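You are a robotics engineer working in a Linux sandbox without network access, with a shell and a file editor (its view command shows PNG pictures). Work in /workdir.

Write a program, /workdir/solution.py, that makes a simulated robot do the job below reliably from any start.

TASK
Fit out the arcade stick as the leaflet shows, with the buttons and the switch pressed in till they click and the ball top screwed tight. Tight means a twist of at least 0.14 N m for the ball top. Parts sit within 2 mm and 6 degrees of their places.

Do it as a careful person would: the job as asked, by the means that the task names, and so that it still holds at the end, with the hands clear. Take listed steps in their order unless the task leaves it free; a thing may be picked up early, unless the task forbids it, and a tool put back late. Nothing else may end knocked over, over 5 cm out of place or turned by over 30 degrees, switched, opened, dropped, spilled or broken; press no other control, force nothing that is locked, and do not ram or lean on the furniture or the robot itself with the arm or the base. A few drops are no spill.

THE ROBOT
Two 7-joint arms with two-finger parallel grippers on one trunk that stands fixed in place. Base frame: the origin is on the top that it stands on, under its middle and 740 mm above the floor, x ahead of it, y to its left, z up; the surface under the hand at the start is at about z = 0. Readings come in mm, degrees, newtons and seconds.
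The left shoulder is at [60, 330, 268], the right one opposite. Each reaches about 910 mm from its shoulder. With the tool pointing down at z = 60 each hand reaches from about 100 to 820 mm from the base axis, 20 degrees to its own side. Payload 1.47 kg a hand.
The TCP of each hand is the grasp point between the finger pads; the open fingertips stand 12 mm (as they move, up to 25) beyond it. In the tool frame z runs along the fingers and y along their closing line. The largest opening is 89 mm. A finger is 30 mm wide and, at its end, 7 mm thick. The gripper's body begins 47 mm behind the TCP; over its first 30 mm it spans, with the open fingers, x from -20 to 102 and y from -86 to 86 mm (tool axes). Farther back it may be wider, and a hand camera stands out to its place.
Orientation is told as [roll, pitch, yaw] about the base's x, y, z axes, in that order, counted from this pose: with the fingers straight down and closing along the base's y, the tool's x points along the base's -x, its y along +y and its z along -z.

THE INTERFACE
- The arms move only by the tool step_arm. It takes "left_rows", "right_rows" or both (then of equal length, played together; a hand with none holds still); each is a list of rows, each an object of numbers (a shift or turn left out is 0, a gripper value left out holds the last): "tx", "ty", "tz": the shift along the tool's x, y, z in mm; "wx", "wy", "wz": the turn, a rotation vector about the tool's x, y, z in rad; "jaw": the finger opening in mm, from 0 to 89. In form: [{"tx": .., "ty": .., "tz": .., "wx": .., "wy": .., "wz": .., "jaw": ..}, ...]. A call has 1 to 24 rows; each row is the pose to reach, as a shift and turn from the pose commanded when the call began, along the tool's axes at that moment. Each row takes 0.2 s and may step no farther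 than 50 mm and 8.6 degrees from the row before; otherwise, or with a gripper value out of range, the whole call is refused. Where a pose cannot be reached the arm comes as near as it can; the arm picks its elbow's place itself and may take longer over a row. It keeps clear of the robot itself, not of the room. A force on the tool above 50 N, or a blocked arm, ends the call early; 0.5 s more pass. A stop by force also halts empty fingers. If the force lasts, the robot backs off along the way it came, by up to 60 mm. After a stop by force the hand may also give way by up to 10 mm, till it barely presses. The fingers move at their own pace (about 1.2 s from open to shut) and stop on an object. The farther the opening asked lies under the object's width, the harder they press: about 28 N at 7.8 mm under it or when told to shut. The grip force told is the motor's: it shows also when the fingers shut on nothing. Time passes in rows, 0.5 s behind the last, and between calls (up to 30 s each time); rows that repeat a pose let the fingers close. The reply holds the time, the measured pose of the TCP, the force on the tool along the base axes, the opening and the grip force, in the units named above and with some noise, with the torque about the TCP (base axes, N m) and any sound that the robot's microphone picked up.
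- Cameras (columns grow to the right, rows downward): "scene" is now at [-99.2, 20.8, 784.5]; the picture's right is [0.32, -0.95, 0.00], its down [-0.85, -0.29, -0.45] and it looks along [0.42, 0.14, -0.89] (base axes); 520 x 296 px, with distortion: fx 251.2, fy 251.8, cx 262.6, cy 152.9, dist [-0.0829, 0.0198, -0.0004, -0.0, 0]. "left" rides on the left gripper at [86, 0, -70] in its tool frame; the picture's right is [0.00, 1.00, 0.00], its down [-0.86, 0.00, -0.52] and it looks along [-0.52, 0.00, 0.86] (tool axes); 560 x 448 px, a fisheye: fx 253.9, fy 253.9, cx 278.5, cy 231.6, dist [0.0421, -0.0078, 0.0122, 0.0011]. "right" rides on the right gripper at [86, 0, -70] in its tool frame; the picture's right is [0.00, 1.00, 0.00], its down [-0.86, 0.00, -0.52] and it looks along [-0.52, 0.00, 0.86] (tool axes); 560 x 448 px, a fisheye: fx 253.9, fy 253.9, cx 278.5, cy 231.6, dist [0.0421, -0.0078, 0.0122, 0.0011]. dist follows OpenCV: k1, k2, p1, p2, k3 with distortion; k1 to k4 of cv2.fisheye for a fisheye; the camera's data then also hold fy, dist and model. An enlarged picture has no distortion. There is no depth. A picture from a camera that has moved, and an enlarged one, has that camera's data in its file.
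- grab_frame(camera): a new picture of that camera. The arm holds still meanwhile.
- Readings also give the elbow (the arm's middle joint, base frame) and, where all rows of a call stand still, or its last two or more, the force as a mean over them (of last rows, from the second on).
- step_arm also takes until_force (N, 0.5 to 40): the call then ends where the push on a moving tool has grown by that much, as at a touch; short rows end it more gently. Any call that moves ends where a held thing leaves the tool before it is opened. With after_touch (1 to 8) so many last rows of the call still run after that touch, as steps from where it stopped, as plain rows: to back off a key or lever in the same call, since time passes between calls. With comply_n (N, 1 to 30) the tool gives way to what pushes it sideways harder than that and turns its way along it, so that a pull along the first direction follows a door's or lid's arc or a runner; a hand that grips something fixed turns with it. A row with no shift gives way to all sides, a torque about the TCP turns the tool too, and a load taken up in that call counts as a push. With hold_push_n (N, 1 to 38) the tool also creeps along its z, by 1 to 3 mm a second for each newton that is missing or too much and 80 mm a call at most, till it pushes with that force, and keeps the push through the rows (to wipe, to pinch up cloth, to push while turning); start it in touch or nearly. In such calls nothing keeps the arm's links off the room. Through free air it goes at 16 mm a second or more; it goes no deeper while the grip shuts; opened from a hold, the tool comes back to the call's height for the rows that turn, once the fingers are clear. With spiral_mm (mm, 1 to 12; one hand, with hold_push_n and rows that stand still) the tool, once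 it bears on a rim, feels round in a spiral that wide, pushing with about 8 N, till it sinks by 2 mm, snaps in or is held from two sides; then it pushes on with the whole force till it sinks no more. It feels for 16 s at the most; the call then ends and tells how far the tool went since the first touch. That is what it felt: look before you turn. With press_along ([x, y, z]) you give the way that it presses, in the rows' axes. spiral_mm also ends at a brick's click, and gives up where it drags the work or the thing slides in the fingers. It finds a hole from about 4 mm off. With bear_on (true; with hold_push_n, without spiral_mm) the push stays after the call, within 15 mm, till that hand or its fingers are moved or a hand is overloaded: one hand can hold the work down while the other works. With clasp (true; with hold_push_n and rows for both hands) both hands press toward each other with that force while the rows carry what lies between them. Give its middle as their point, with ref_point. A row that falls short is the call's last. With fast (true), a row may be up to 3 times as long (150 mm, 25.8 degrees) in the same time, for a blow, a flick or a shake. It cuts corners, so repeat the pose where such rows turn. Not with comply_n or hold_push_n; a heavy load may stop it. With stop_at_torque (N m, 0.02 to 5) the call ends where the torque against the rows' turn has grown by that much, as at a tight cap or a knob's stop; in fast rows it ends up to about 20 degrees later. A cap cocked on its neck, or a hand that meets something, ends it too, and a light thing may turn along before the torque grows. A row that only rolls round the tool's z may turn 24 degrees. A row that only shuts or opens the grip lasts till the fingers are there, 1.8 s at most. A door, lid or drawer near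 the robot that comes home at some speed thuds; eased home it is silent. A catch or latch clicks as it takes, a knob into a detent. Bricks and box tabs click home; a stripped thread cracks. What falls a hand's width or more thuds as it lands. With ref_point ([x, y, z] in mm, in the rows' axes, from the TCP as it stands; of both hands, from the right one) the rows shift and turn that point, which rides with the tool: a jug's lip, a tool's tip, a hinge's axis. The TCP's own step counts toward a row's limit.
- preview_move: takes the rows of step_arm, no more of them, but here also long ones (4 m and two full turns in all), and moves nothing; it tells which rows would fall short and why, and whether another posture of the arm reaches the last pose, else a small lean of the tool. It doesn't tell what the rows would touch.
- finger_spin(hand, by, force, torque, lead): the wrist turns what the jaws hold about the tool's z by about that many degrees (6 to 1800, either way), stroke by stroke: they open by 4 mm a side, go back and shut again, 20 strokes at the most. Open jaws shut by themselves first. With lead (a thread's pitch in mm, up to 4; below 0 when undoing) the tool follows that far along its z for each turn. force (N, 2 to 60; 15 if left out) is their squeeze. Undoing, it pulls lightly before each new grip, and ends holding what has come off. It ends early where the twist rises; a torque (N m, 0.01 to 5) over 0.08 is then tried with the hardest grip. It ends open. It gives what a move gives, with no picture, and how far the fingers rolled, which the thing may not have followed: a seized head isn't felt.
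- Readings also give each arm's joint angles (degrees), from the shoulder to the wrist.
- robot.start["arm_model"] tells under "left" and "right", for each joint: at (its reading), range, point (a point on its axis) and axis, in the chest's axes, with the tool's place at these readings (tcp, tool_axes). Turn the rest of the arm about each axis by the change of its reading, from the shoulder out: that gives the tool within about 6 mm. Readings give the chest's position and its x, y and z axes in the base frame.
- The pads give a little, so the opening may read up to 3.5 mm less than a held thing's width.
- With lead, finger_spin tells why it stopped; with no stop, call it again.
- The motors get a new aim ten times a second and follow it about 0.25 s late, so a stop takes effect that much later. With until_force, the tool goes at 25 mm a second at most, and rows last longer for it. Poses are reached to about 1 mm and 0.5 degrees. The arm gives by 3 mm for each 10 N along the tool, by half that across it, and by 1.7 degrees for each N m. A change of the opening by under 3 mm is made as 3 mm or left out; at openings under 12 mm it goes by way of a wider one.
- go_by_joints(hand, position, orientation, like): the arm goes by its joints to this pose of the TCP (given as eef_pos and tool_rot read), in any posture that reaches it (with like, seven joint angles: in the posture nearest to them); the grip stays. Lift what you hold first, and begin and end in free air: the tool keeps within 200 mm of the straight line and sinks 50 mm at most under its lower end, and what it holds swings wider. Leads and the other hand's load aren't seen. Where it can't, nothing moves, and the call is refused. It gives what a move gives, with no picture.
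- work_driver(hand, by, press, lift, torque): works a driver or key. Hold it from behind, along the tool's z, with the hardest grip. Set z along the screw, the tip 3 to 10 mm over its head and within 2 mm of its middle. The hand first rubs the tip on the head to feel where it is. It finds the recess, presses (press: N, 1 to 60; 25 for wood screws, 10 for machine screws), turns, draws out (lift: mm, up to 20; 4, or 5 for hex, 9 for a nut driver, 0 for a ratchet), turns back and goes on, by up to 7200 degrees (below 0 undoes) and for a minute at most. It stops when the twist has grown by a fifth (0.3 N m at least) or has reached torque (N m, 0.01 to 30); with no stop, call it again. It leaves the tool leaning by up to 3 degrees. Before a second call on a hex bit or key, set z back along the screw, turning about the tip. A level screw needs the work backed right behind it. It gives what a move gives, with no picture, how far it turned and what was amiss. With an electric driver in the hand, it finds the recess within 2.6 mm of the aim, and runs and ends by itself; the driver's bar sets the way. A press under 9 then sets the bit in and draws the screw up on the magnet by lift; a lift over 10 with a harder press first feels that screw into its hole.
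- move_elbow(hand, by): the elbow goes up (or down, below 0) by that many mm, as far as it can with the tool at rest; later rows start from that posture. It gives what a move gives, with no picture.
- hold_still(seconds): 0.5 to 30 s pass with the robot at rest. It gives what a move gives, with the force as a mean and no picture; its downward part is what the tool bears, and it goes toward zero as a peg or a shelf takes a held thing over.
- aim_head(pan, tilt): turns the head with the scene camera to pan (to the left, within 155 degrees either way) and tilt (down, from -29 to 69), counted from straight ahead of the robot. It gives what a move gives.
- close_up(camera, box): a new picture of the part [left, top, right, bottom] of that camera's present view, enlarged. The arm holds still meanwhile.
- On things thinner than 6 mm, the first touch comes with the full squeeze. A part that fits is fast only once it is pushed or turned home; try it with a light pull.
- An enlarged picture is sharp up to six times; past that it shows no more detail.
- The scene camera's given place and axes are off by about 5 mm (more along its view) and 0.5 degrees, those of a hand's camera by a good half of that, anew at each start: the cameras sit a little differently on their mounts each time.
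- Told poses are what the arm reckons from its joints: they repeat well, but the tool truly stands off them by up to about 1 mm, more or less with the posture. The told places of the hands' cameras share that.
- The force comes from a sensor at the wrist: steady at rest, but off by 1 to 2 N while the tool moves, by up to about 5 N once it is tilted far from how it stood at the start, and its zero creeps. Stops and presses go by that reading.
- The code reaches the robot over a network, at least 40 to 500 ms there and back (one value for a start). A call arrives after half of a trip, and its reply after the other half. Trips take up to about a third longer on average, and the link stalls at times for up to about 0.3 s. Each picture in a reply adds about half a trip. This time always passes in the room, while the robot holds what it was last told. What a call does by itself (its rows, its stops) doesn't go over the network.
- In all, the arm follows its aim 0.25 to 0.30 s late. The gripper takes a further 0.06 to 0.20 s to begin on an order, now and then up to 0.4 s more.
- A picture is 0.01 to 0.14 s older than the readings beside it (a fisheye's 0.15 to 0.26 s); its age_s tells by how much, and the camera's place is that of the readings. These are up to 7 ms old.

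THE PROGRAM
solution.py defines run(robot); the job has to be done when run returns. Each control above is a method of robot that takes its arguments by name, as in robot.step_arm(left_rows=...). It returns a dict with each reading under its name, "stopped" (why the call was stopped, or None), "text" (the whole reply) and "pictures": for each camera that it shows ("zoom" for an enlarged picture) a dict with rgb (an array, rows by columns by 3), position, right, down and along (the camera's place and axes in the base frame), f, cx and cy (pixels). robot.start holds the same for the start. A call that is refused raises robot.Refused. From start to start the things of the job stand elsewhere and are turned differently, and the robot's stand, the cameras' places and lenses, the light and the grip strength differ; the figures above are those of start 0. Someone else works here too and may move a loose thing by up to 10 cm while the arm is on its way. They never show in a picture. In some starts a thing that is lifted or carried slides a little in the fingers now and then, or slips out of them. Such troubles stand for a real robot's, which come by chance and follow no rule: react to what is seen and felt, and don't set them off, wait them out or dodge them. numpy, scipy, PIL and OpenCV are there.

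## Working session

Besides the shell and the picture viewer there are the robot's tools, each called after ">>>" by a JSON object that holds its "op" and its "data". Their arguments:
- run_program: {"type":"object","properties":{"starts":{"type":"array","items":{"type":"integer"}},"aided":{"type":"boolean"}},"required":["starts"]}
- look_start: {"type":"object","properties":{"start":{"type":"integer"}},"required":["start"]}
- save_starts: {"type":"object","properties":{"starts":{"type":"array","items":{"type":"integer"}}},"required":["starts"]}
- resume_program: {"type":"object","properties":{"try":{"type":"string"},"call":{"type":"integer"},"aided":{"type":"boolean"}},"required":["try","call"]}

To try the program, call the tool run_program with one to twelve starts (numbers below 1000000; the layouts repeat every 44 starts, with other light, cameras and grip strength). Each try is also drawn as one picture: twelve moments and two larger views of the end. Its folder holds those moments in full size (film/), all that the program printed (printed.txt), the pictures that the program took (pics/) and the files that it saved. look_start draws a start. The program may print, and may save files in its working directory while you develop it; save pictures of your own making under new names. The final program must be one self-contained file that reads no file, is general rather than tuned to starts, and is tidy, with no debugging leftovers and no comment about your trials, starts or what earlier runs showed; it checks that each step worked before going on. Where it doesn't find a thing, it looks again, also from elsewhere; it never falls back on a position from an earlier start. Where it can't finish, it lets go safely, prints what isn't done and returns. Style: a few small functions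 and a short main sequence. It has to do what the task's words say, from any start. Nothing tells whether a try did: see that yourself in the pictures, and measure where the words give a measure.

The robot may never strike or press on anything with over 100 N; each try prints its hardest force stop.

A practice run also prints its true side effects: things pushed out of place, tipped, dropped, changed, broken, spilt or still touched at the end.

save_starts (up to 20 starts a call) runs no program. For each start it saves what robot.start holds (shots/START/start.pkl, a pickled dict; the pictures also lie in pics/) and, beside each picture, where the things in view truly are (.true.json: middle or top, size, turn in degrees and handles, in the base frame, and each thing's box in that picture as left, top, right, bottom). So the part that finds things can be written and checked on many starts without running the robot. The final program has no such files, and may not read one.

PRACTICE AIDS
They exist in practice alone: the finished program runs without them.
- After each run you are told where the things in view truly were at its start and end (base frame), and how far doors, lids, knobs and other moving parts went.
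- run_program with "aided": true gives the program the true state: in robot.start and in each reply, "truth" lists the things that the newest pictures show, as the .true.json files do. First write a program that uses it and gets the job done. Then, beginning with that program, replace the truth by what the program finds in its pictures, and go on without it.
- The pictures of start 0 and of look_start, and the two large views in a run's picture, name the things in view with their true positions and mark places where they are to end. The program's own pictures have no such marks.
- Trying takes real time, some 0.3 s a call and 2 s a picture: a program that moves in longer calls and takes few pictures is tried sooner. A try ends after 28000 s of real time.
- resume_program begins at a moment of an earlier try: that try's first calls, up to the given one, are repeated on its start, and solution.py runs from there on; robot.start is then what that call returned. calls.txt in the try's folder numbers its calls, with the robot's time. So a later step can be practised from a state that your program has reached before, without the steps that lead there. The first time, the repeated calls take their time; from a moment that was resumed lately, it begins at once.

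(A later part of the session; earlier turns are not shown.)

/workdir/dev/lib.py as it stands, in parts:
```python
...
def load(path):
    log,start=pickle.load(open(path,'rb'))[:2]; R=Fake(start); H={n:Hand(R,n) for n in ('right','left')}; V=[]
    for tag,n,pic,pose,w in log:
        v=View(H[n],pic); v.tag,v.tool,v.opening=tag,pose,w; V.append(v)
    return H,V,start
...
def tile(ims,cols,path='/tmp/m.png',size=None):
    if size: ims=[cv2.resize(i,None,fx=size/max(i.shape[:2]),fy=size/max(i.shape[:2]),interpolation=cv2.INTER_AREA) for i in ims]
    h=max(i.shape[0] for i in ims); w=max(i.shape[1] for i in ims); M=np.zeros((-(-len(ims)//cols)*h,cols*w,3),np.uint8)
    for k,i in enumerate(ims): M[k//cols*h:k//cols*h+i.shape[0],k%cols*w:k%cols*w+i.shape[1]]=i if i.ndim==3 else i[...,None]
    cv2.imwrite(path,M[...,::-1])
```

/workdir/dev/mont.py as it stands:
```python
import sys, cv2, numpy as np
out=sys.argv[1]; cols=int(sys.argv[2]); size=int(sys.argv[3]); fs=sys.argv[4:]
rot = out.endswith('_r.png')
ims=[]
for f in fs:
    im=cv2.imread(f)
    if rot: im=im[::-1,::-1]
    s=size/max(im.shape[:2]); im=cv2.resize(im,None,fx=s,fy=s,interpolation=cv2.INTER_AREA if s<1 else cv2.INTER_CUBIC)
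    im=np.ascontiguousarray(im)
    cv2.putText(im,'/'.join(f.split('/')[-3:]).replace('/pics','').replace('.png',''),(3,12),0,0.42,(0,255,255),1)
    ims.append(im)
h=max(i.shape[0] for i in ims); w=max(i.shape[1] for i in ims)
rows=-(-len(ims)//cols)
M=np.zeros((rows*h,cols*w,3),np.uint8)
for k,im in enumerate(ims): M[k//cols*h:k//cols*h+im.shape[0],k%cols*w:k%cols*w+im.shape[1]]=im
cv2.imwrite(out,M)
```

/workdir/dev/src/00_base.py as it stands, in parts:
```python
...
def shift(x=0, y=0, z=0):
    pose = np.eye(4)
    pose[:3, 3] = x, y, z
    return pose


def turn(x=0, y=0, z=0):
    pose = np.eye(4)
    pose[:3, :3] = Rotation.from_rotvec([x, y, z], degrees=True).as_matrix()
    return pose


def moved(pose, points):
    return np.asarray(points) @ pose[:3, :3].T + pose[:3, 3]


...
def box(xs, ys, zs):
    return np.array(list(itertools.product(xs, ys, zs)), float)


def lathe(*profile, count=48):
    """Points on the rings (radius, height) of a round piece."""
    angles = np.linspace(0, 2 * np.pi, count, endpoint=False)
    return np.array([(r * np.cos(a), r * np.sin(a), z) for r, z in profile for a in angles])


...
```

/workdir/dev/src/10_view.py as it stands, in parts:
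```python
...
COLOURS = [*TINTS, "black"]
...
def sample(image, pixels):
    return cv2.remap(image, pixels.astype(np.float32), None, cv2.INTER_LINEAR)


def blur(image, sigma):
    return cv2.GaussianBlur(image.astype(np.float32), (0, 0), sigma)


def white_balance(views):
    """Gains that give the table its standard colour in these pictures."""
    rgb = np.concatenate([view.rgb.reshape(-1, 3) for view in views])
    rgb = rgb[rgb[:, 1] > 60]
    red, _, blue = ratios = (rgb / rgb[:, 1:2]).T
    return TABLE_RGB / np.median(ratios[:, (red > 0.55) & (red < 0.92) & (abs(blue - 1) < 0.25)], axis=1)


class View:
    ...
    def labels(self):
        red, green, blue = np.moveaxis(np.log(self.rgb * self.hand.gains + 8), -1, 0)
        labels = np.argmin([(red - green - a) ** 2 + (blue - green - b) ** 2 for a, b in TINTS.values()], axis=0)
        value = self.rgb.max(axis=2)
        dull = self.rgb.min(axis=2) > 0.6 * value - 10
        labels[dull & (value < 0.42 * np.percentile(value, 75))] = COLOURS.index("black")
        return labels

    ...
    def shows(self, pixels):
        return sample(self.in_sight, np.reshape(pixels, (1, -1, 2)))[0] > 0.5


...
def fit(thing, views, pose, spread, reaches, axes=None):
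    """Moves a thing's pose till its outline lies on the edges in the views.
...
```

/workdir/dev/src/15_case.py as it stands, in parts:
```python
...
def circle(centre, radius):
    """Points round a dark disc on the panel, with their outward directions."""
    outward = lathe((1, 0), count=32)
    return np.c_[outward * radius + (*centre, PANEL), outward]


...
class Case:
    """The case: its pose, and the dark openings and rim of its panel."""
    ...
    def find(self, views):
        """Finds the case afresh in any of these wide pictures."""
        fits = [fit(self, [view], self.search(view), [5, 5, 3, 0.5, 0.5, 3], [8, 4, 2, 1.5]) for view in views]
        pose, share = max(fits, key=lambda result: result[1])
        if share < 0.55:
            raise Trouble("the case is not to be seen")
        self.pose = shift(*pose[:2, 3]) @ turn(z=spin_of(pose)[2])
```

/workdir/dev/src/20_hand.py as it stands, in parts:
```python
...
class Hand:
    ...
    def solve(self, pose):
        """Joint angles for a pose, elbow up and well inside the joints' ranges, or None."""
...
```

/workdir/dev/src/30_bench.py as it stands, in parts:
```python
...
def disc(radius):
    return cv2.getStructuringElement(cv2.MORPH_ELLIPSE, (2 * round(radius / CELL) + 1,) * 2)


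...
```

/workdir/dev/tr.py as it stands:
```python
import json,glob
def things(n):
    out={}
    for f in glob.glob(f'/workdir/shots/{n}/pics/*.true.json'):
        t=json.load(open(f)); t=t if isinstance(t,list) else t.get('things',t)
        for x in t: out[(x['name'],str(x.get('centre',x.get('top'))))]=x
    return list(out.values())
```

```bash
cd /workdir
ls runs/017_start17/film; python dev/mont.py /tmp/m.png 2 800 $(ls runs/017_start17/film/* | sed -n '5p;8p;11p;13p')
```

```text
00_0s.png
01_28s.png
02_48s.png
03_74s.png
04_93s.png
05_122s.png
06_146s.png
07_186s.png
08_223s.png
09_283s.png
10_336s.png
11_402s.png
```

View /tmp/m.png

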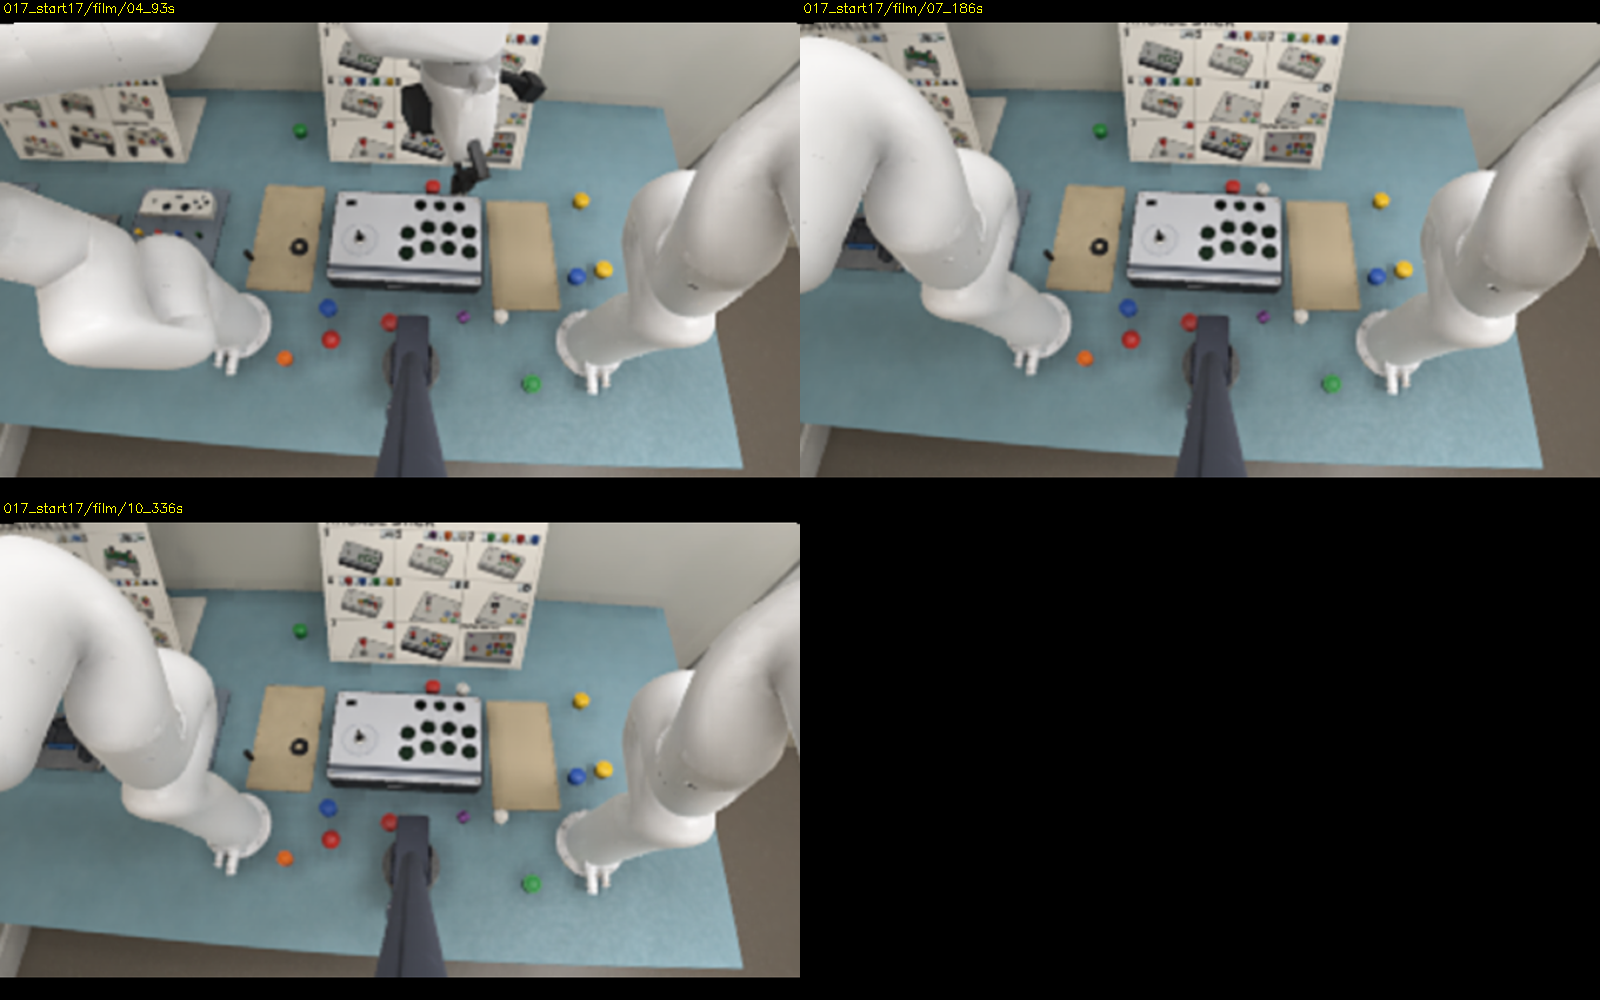

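```bash
cd /workdir; cat > /tmp/a.py <<'E'
exec(open('/workdir/dev/lib.py').read())
np.set_printoptions(precision=0,suppress=True,linewidth=170)
for n in (4,16):
    H,V,s=load(f'runs/017_start{n}/views.pkl')
    for v in V:
        if v.tag[0]=='part' and v.tag[3][0]<260: print(n,v.tag[2][:5],v.tag[3],v.hand.name,v.tool[:3,3],v.hand.solve(v.tool))
E
python /tmp/a.py; grep -n -i -B1 -A1 refus runs/017_start4/calls.txt | head -20; grep -rh "fall short" runs/*/printed.txt | cut -c1-330 | sort | uniq | head -8
```

```text
4 small [ 254. -247.   18.] left [ 255. -247.  168.] [71. 30.  0. 86. -0. 64. 12.]
4 small [ 254. -247.   18.] left [ 254. -247.  168.] [  71.   30.    0.   86.    0.   64. -109.]
4 small [120.  10.  14.] left [155. -51. 164.] [ 76. -10.   0. 139.  -0.  51.  16.]
4 small [120.  10.  14.] left [181. -26. 164.] [  71.  -13.    0.  142.   -0.   51. -138.]
4 rocke [  95. -209.    8.] left [  95. -139.  158.] [ 86.   5.   0. 123.   0.  52.  -4.]
4 rocke [  95. -209.    8.] left [ 130. -149.  158.] [ 82.   7.   0. 120.   0.  52. 142.]
4 ball  [179. 286.  24.] left [240. 251. 174.] [ 24. -60.   0. 169.  -0.  71.  -6.]
4 ball  [179. 286.  24.] left [214. 225. 174.] [ 34. -64.   0. 170.  -0.  73. 154.]
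4 ball  [179. 286.  24.] left [239. 321. 174.] [   3.  -66.    0.  171.   -0.   75. -147.]
16 shaft [244. 166.  10.] right [244. 166. 161.] [ 70.  15.   0. 109.  -0.  55.  10.]
16 shaft [244. 166.  10.] right [244. 166. 160.] [  70.   15.    0.  110.    0.   55. -110.]
16 large [130. -33.  14.] left [131. -33. 164.] [ 79. -14.   0. 143.   0.  51.  19.]
16 large [130. -33.  14.] left [191. -68. 164.] [  72.   -5.    0.  134.   -0.   51. -138.]
16 large [114. 167.  14.] right [114. 167. 164.] [ 84.  10.   0. 116.   0.  54.  24.]
16 large [114. 167.  14.] right [114. 167. 164.] [ 84.  10.   0. 116.  -0.  54. 144.]
16 large [  91. -174.   14.] left [  92. -174.  164.] [ 86.  10.   0. 115.  -0.  54.  57.]
16 large [  91. -174.   14.] left [ 152. -139.  164.] [ 79.   6.   0. 121.   0.  53. -71.]
16 large [95. 52. 14.] right [156.  87. 164.] [ 77.  -3.   0. 132.  -0.  51.  47.]
16 large [95. 52. 14.] right [156.  17. 164.] [ 75. -16.   0. 145.  -0.  51. -75.]
16 rocke [ 233. -366.    8.] right [ 233. -366.  158.] [-12. -67.   0. 174.  -0.  73. -12.]
16 rocke [ 233. -366.    8.] right [ 233. -366.  159.] [-11. -67.   0. 174.  -0.  73. 109.]
16 ball  [224. 344.  17.] left [225. 344. 167.] [  -5.  -72.    0.  174.    0.   78. -125.]
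16 ball  [224. 344.  17.] left [224. 344. 167.] [ -5. -72.   0. 174.  -0.  78.  25.]
16 ball  [224. 344.  17.] left [260. 283. 167.] [ 13. -57.   0. 169.  -0.  68. 133.]
[120, 10] 0 1.15 "left hand would fall short: row 4 (row 4: the arm would meet the robot's body; short by 10.0 mm and 0.0 degrees; no clear posture reaches the last pose from here; it does with the tool turned by [-15.0, 0.0, 0.0] degrees about the base axes)"
[120, 10] 240 2.6 'left hand would fall short: row 2, 3 (row 2: joint 2, 7 at its end (1 is at the shoulder); short by 2.0 mm and 40.0 degrees; another posture of the arm reaches the last pose)'
[137, 251] 0 0.59 "left hand would fall short: row 3, 4 (row 3: the arm would meet the robot's body; short by 99.0 mm and 0.0 degrees; no clear posture reaches the last pose from here)"
[137, 251] 120 1.21 "left hand would fall short: row 3, 4 (row 3: the arm would meet the robot's body; short by 25.0 mm and 0.0 degrees; no clear posture reaches the last pose from here; it does with the tool turned by [13.0, 8.0, 0.0] degrees about the base axes)"
[137, 251] 180 1.91 "left hand would fall short: row 3, 4 (row 3: the arm would meet the robot's body; short by 16.0 mm and 0.0 degrees; no clear posture reaches the last pose from here)"
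[137, 251] 240 2.15 'left hand would fall short: row 2, 3, 4 (row 2: joint 2, 7 at its end (1 is at the shoulder); short by 2.0 mm and 40.0 degrees; no clear posture reaches the last pose from here)'
[137, 251] 60 1.03 "left hand would fall short: row 3, 4 (row 3: the arm would meet the robot's body; short by 74.0 mm and 0.0 degrees; no clear posture reaches the last pose from here)"
[165, 441] 0 1.88 'left hand would fall short: row 4 (row 4: joint 2, 4, 7 at its end (1 is at the shoulder); short by 53.0 mm and 0.0 degrees; another posture of the arm reaches the last pose)'
```

```bash
cd /workdir; cat > /tmp/a.py <<'E'
exec(open('/workdir/dev/lib.py').read())
ims=[]
for n in (4,16,17,10):
    H,V,s=load(f'runs/017_start{n}/views.pkl')
    for v in V:
        if v.tag[0]=='part' and (n==16 and 'large' not in v.tag[2] or n!=16 and (v.tag[4]>3 or 'ball' in v.tag[2] or 'sleeve' in v.tag[2] or ('small' in v.tag[2] and n==17))) or (n==16 and v.tag in('slot','shaft')):
            im=cv2.resize(v.picture['rgb'][::-1,::-1],(190,190),interpolation=cv2.INTER_AREA); cv2.putText(im,f'{n} {v.tag[4] if v.tag[0]=="part" else ""}',(2,12),0,.45,(255,255,0)); ims.append(im)
tile(ims,9)
E
python /tmp/a.py
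```

```text
(no output)
```

View /tmp/m.png

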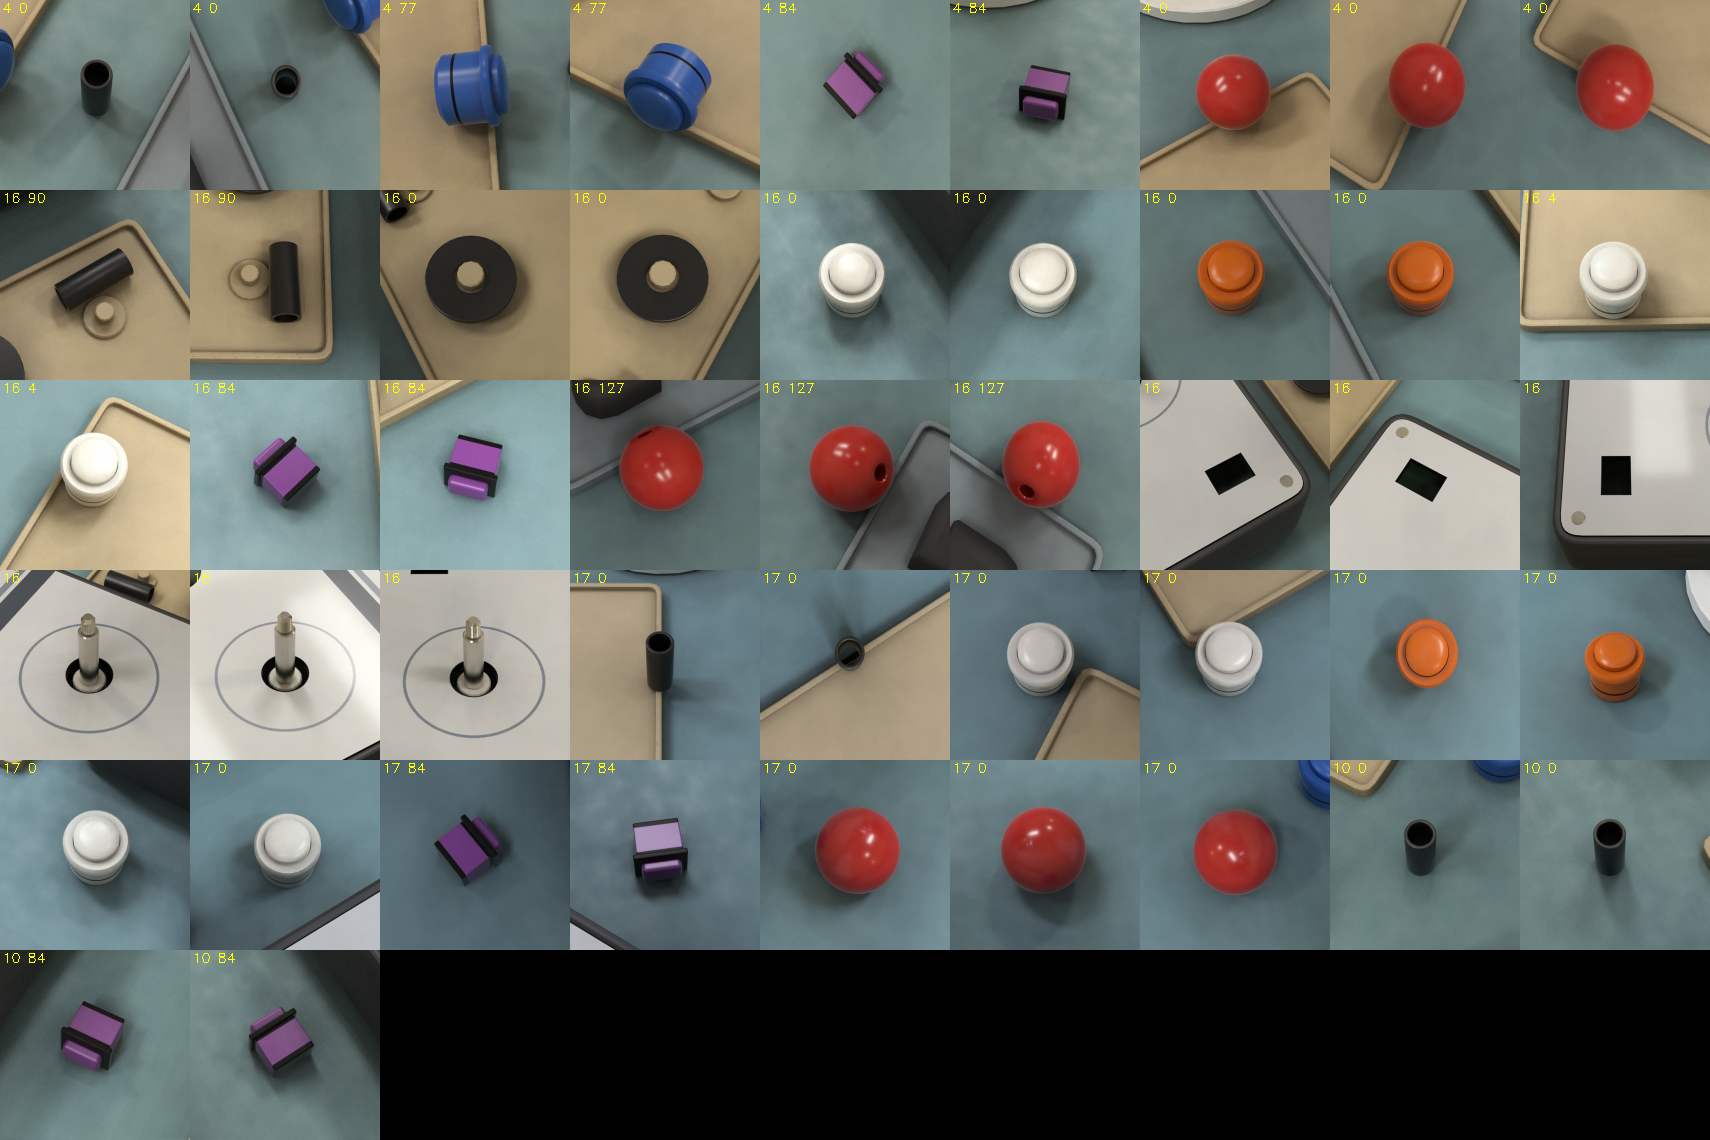

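```bash
cd /workdir/dev/src
cat > 17_parts.py <<'E'


# ---------------------------------------------------------------- the parts

Shape = namedtuple("Shape", "name pieces patch hold lying")
LARGE = Shape("large button", [lathe((14.3, 0), (14.8, 1), (14.8, 18.5)), lathe((16, 18.5), (16.5, 19.5), (16.5, 21), (15.5, 22)),
                               lathe((12.5, 22), (12.3, 25.5), (10, 26.8))], 15, 20, [85, 180])
SMALL = Shape("small button", [lathe((11.3, 0), (11.8, 1), (11.8, 18.5)), lathe((13, 18.5), (13.5, 19.5), (13.5, 21), (12.5, 22)),
                               lathe((9.5, 22), (9.3, 25.5), (7, 26.8))], 12, 20, [85, 180])
SWITCH = Shape("switch", [box((-6.4, 6.4), (-9.4, 9.4), (0, 16)), box((-8, 8), (-11, 11), (16, 18)),
                          box((-4.7, 4.7), (-7.7, 7.7), (18, 21.7))], 8, 17, [84, 180])
SLEEVE = Shape("sleeve", [lathe((6.5, 0), (6.5, 31))], 6, 24, [90])
WASHER = Shape("washer", [lathe((19, 0), (19, 2))], 17, 1, [])
BALL = Shape("ball", [lathe(*[(17.5 * np.sin(a), 15.5 + 17.5 * np.cos(a)) for a in np.linspace(0, 2.66, 21)])], 15, 15.5, [])


class Part:
    """A loose part and its place on the case. Its frame has z up along its axis, from the middle of its foot."""

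    def __init__(self, shape, colour, place):
        self.shape, self.colour, self.place = shape, colour, place
        self.points = np.vstack(shape.pieces)
        self.middle = np.array([0, 0, shape.hold if shape is BALL else self.points[:, 2].max() / 2])

    def __str__(self):
        return f"the {self.colour} {self.shape.name}"

    def mask(self, view):
        return blur(view.mask(self.colour, *["black"] * (self.shape is SWITCH)), 1)

    def hulls(self, view, pose):
        """Each piece's outline in a view, as its own points and as their pixels."""
        for piece in self.shape.pieces:
            pixels = view.pixels(moved(pose, piece))
            order = cv2.convexHull(np.float32(pixels), returnPoints=False).ravel()
            yield piece[[*order, order[0]]], pixels[[*order, order[0]]]

    def silhouette(self, view, pose):
        image = np.zeros(view.rgb.shape[:2], np.uint8)
        for _, pixels in self.hulls(view, pose):
            cv2.fillConvexPoly(image, np.int32(np.clip(pixels, -1e4, 1e4) * 16), 1, shift=4)
        return image.astype(np.float32)

    def outline(self, view, pose):
        """Points along the part's silhouette, and their outward directions in the picture."""
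        points, normals = [], []
        for corners, pixels in self.hulls(view, pose):
            sides = np.diff(pixels, axis=0)
            lengths = norm(sides, axis=1) + 1e-9
            index = np.interp(np.arange(0, lengths.sum(), 5), np.r_[0, np.cumsum(lengths)], np.arange(len(pixels)))
            side = index.astype(int)
            points.extend(corners[side] + np.diff(corners, axis=0)[side] * (index - side)[:, None])
            normals.extend((sides[:, ::-1] * (1, -1) / lengths[:, None])[side])
        points, normals = np.array(points), np.array(normals)
        beyond = view.pixels(moved(pose, points)) + 3 * normals
        free = (sample(self.silhouette(view, pose), beyond[None])[0] < 0.1) & view.shows(beyond)
        return points[free], normals[free]

    def match(self, view, mask, pose):
        """Slides the silhouette onto the patch of the part's colour: (score, pose)."""
        inner, patch = (cv2.resize(image, None, fx=0.25, fy=0.25, interpolation=cv2.INTER_AREA)
                        for image in (self.silhouette(view, pose), mask))
        kernel = 1.8 * inner - 0.8 * cv2.dilate(inner, disc(8))
        scores = cv2.matchTemplate(np.pad(patch, 45), kernel / (inner.sum() + 1), cv2.TM_CCORR)
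        _, score, _, best = cv2.minMaxLoc(scores)
        centre, *aside = view.pixels(moved(pose, self.middle) + [(0, 0, 0), (1, 0, 0), (0, 1, 0)])
        return score, shift(*np.linalg.solve(np.transpose(aside - centre), 4 * np.subtract(best, 45))) @ pose

    def recognise(self, view, near, ground):
        """The part's pose in a close-up of a place, whichever way up it lies; None if it is not there."""
        rolls = range(0, 180, 90 if self.shape is SWITCH else 180)
        turns = [turn(z=yaw) @ turn(y=tilt) @ turn(z=roll) for tilt in [0, *self.shape.lying] for yaw in range(0, 360, 15)
                 for roll in (rolls if tilt % 180 else [0]) if tilt % 180 or yaw < (180 if self.shape is SWITCH else 1)]
        mask, guesses = self.mask(view), []
        for way in turns:
            foot = (*moved(way, self.middle)[:2], moved(way, self.points)[:, 2].min())
            guesses.append(self.match(view, mask, shift(*np.subtract((*near[:2], ground), foot)) @ way))
        guesses.sort(key=lambda guess: -guess[0])
        fits = [self.refine([view], pose) for score, pose in guesses[:5] if score > 0.3]
        pose, share = max(fits, key=lambda result: result[1], default=(None, 0))
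        return pose, share

    def refine(self, views, pose):
        tilt = 0 if self.shape is BALL else 8
        return fit(self, views, pose, [4, 4, 4, tilt, tilt, 10], [2.5, 1.5, 1, 0.6])
E
cd /workdir; cat > dev/t_rec.py <<'E'
exec(open('/workdir/dev/lib.py').read())
def prep(path):
    H,V,s=load(path); c=Case(); c.find([v for v in V if v.tag=='calib'][:1])
    for h in H.values():
        h.gains=white_balance([v for v in V if v.hand is h and v.tag=='survey'])
        c.pose,sh=fit(c,[v for v in V if v.hand is h and v.tag=='calib'],c.pose,[5,5,0,0,0,2,3,3,4,.4,.4,.4],[10,5,2,1])
    return H,V,c
SH={'large':LARGE,'small':SMALL,'rocke':SWITCH,'shaft':SLEEVE,'dust ':WASHER,'ball ':BALL}
def part_of(v):
    sh=SH[v.tag[2][:5]]
    if sh in (LARGE,SMALL) if False else sh is LARGE or sh is SMALL:
        L=v.labels[230:330,230:330].ravel(); col=COLOURS[np.bincount(L).argmax()]
    else: col={'switch':'purple','ball':'red'}.get(sh.name,'black')
    return Part(sh,col,None)
def draw(v,part,pose,txt='',size=260,crop=130):
    im=v.picture['rgb'].copy(); P,N=part.outline(v,pose)
    for u in v.pixels(moved(pose,P)): cv2.circle(im,tuple(np.int32(u*16)),16,(0,255,255),-1,shift=4)
    im=cv2.resize(im[crop:-crop,crop:-crop],(size,size),interpolation=cv2.INTER_AREA); cv2.putText(im,txt,(2,12),0,.45,(255,255,0)); return im
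def tilt_of(T): return np.degrees(np.arccos(np.clip(T[2,2],-1,1)))
if __name__=='__main__':
  ims=[]; rng=np.random.default_rng(0); store=[]
  for n in (4,16,17,10):
    H,V,c=prep(f'runs/017_start{n}/views.pkl'); t=time.time()
    G={}
    for v in V:
        if v.tag[0]=='part': G.setdefault(v.tag[1],[]).append(v)
    for k,vs in G.items():
        p=part_of(vs[0]); P=vs[0].tag[3]; R=[p.recognise(v,P+rng.normal(size=3)*4,12 if p.shape is WASHER else 2) for v in vs]
        if any(r[0] is None for r in R): print(n,p,'NONE',[r[1] for r in R]); continue
        J,sh=p.refine(vs,max(R,key=lambda r:r[1])[0]); m=moved(J,p.middle); store.append((n,k,J))
        print(n,str(p)[4:16],vs[0].tag[4],'J %.2f t%.1f'%(sh,tilt_of(J)),(m-P).round(1),*['| %.2f t%.0f %.1f'%(r[1],tilt_of(r[0]),moved(r[0],p.middle)[2]-m[2]) for r in R])
        if sh<.85 or p.shape is SWITCH: ims+=[draw(v,p,J,f'{n} {sh:.2f}') for v in vs[:2]]
    print(time.time()-t)
  pickle.dump(store,open('/tmp/poses.pkl','wb')); tile(ims[:24],6)
E
python dev/t_rec.py
```

```text
4 black sleeve 0 J 0.29 t5.4 [  3.2  -3.1 -25. ] | 0.85 t2 14.3 | 0.87 t2 6.1
4 black washer 0 J 0.83 t0.7 [ 0.4  0.1 -0.1] | 0.75 t6 0.1 | 0.96 t0 -0.3
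4 blue large b 0 J 0.90 t1.2 [ 0.2  0.2 -0.2] | 0.94 t9 -1.9 | 0.98 t1 -0.5
4 red large bu 0 J 0.69 t9.0 [-0.3 -1.3  0.3] | 0.97 t9 -2.0 | 0.94 t9 -2.2
4 yellow large 0 J 0.92 t0.9 [ 0.4 -0.2  0.2] | 0.97 t1 -0.2 | 0.96 t2 0.1
4 green large  0 J 0.55 t8.2 [-0.3 -1.4  0.6] | 0.86 t8 -3.7 | 0.83 t9 -2.6
4 yellow large 0 J 0.74 t8.1 [0.7 0.1 0.5] | 0.90 t9 -1.6 | 0.92 t9 -1.4
4 green large  0 J 0.94 t0.6 [ 0.4  0.3 -0.5] | 0.90 t9 -0.8 | 0.94 t1 -0.4
4 blue large b 77 J 0.53 t78.3 [ 0.1 -1.3 -1.1] | 0.76 t76 -6.2 | 0.83 t77 -4.1
4 red large bu 0 J 0.69 t7.7 [-0.8 -0.2 -0. ] | 0.98 t8 -1.6 | 0.82 t2 -0.6
4 white small  0 J 0.72 t8.8 [ 0.5 -0.2  0.4] | 0.95 t9 -0.9 | 0.86 t10 -0.9
4 white small  0 J 0.99 t2.1 [ 0.3 -1.2  0.1] | 0.98 t3 -0.2 | 1.00 t1 0.7
4 purple switc 84 J 0.53 t84.2 [-1.3 -3.5 -4.2] | 0.78 t89 6.5 | 0.80 t84 0.1
4 red ball 0 J 0.89 t0.0 [-0.2 -1.7 -0.1] | 0.96 t0 -0.9 | 0.98 t0 -1.0 | 0.99 t0 -1.4
11.152406692504883
16 black sleeve 90 J 0.76 t91.1 [-0.8 -0.3  0.5] | 0.82 t87 -2.9 | 0.98 t89 -0.8
16 black washer 0 J 0.93 t1.3 [0.7 0.2 0.1] | 0.96 t1 -0.8 | 1.00 t0 -1.4
16 red large bu 0 J 0.68 t7.9 [ 0.1  1.5 -0.8] | 0.88 t9 -2.4 | 1.00 t3 1.4
16 yellow large 0 J 0.64 t9.7 [-0.9 -0.9  0.1] | 0.93 t9 -1.5 | 0.41 t89 -2.3
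16 green large  0 J 0.90 t1.8 [-0.7 -0.7 -0.3] | 0.93 t10 -1.0 | 0.96 t2 -0.5
16 yellow large 0 J 0.82 t0.8 [-0.5 -0.8  0.2] | 0.90 t1 0.2 | 0.92 t2 -1.4
16 green large  0 J 0.81 t5.4 [ 0.7  0.6 -0.7] | 0.92 t10 -0.6 | 1.00 t6 1.3
16 blue large b 0 J 0.88 t2.9 [-1.3 -0.9 -0.5] | 0.97 t3 -1.2 | 1.00 t0 0.6
16 red large bu 0 J 0.81 t2.0 [-1.3 -0.  -0.2] | 0.82 t9 -2.3 | 0.91 t2 -0.8
16 white small  0 J 0.74 t8.3 [-0.8 -1.2  0.5] | 0.97 t9 -1.3 | 0.88 t2 0.4
16 orange small 0 J 0.69 t9.2 [0.5 0.9 0.8] | 0.83 t10 -2.6 | 0.81 t13 -6.7
16 white small  4 J 0.77 t1.9 [-0.5 -0.6  0.6] | 0.73 t3 0.5 | 0.70 t3 1.0
16 purple switc 84 J 0.65 t91.0 [-0.1  0.4 -1. ] | 0.74 t82 -2.0 | 0.90 t89 -2.0
16 red ball 127 J 0.96 t0.0 [1.1 0.6 0.1] | 1.00 t0 0.3 | 0.99 t0 -0.5 | 0.99 t0 -0.0
12.238416194915771
17 black sleeve 0 J 0.61 t1.6 [-5.6  1.1 -8.3] | 0.98 t2 -0.6 | 0.44 t13 1.9
17 blue large b 0 J 0.86 t3.5 [-1.1 -1.  -0.2] | 0.95 t3 -0.9 | 1.00 t1 0.3
17 red large bu 0 J 0.72 t7.0 [-0.7 -1.9 -1.2] | 0.83 t9 -2.1 | 1.00 t1 1.5
17 yellow large 0 J 0.91 t1.6 [-0.4 -0.5  0.1] | 0.88 t4 -0.9 | 1.00 t0 0.7
17 green large  0 J 0.64 t176.8 [ 0.3  0.3 13.7] | 0.93 t9 -15.0 | 1.00 t177 0.0
17 yellow large 0 J 0.72 t9.0 [-0.7 -1.   0.4] | 0.92 t9 -1.3 | 0.89 t9 -1.9
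17 green large  0 J 1.00 t6.1 [ 0.   0.1 -0.1] | 1.00 t6 -0.0
17 blue large b 0 J 0.78 t8.9 [-0.8 -1.6 -0.2] | 0.98 t9 -1.0 | 0.96 t2 -0.5
17 red large bu 0 J 0.68 t8.3 [-1.1 -1.6  0.3] | 0.94 t8 -2.0 | 0.60 t60 -16.3
17 white small  0 J 0.98 t0.3 [0.5 1.3 0.1] | 0.97 t1 0.8 | 1.00 t1 0.9
17 orange small 0 J 0.66 t177.6 [-0.5 -1.1 12.5] | 1.00 t178 1.1 | 0.84 t4 -13.6
17 white small  0 J 0.71 t2.5 [-0.6 -1.1 -0.6] | 0.86 t2 0.9 | 0.87 t9 0.9
17 purple switc 84 J 0.49 t5.0 [-0.2  3.5 -4.6] | 0.83 t5 -2.5 | 0.63 t7 -1.4
17 red ball 0 J 0.98 t0.0 [-0.7 -1.5 -0.5] | 1.00 t0 -0.4 | 1.00 t0 -1.6 | 1.00 t0 -0.9
11.140353441238403
10 black sleeve 0 J 0.69 t2.3 [ 0.2  0.6 -3.4] | 0.74 t3 -0.6 | 0.86 t2 -7.9
10 black washer 0 J 0.96 t1.4 [0.6 0.  0.7] | 0.99 t0 -1.3 | 0.96 t1 -1.3
10 blue large b 0 J 0.89 t1.3 [ 0.7  0.9 -0.3] | 0.98 t2 -0.5 | 0.96 t9 -1.5
10 red large bu 0 J 0.51 t7.7 [ 0.6 -0.9  0.8] | 0.87 t9 -4.2 | 0.58 t64 -16.7
10 yellow large 0 J 0.68 t9.8 [-0.  -0.7  0.4] | 0.93 t9 -1.5 | 0.91 t9 -1.9
10 green large  0 J 0.97 t3.2 [-0.2  1.1 -2.3] | 0.97 t3 -0.0
10 yellow large 0 J 0.74 t9.9 [-0.2 -1.1  0.6] | 0.99 t9 -1.3 | 0.92 t9 -2.0
10 green large  0 J 0.54 t7.4 [ 0.5 -0.8  0.5] | 0.92 t10 -2.1 | 0.96 t10 -1.6
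10 blue large b 0 J 0.89 t1.1 [ 0.2  1.1 -0.3] | 0.96 t1 -0.8 | 0.98 t2 -0.6
10 red large bu 0 J 0.70 t8.6 [ 0.5 -1.   0.7] | 0.94 t9 -3.1 | 0.96 t9 -2.3
10 white small  0 J 0.99 t2.0 [ 0.4  1.2 -0.3] | 1.00 t1 1.1 | 0.98 t3 0.2
10 orange small 0 J 0.66 t8.6 [ 0.2 -1.2  0.8] | 0.89 t9 -2.8 | 0.67 t2 -1.2
10 white small  0 J 0.99 t2.2 [-0.3 -0.7  0. ] | 0.97 t3 0.3 | 1.00 t0 0.8
10 purple switc 84 J 0.58 t88.8 [ 0.5  2.3 -1.9] | 0.72 t81 -1.6 | 0.65 t177 11.2
10.807636737823486
```

View /tmp/m.png

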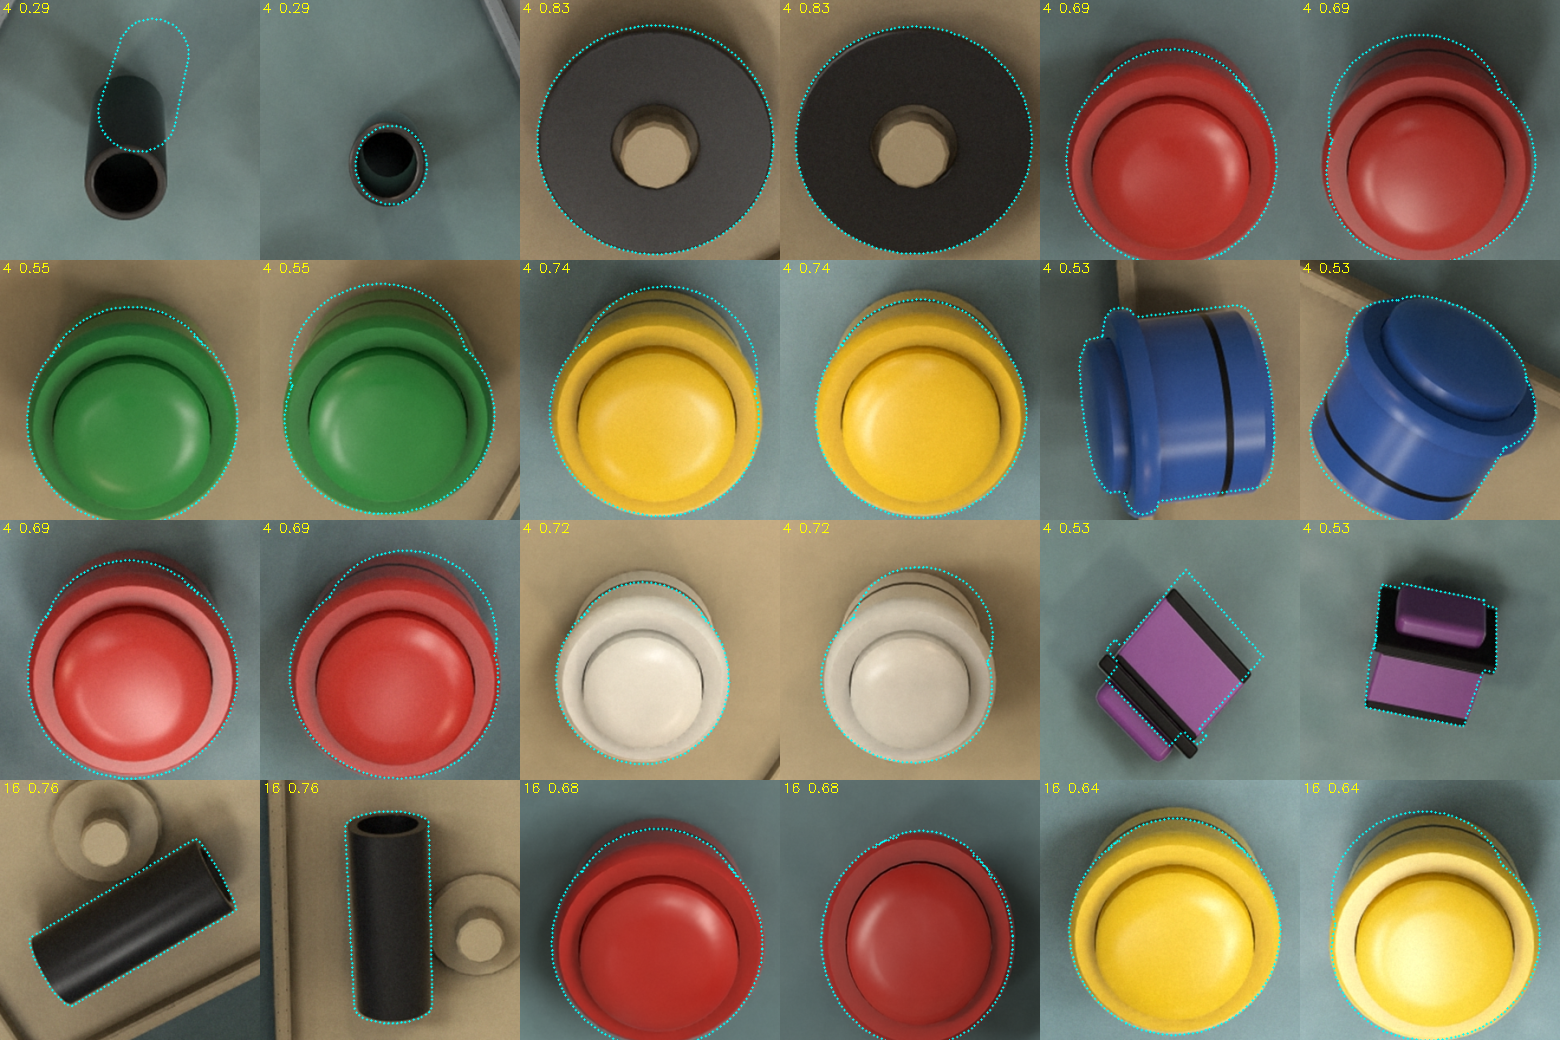

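```bash
cd /workdir; ls; wc -l dev/src/*.py; cat dev/build.sh
```

```text
__pycache__
dev
pics
runs
shots
solution.py
start0
   52 dev/src/00_base.py
  144 dev/src/10_view.py
   77 dev/src/15_case.py
   85 dev/src/17_parts.py
  138 dev/src/20_hand.py
   78 dev/src/30_bench.py
   67 dev/src/40_route.py
  641 total
#!/bin/bash
# build.sh [extra files]: library + extras -> solution.py
cd /workdir; cat dev/src/*.py "$@" > solution.py; python -m py_compile solution.py && wc -l solution.py
```

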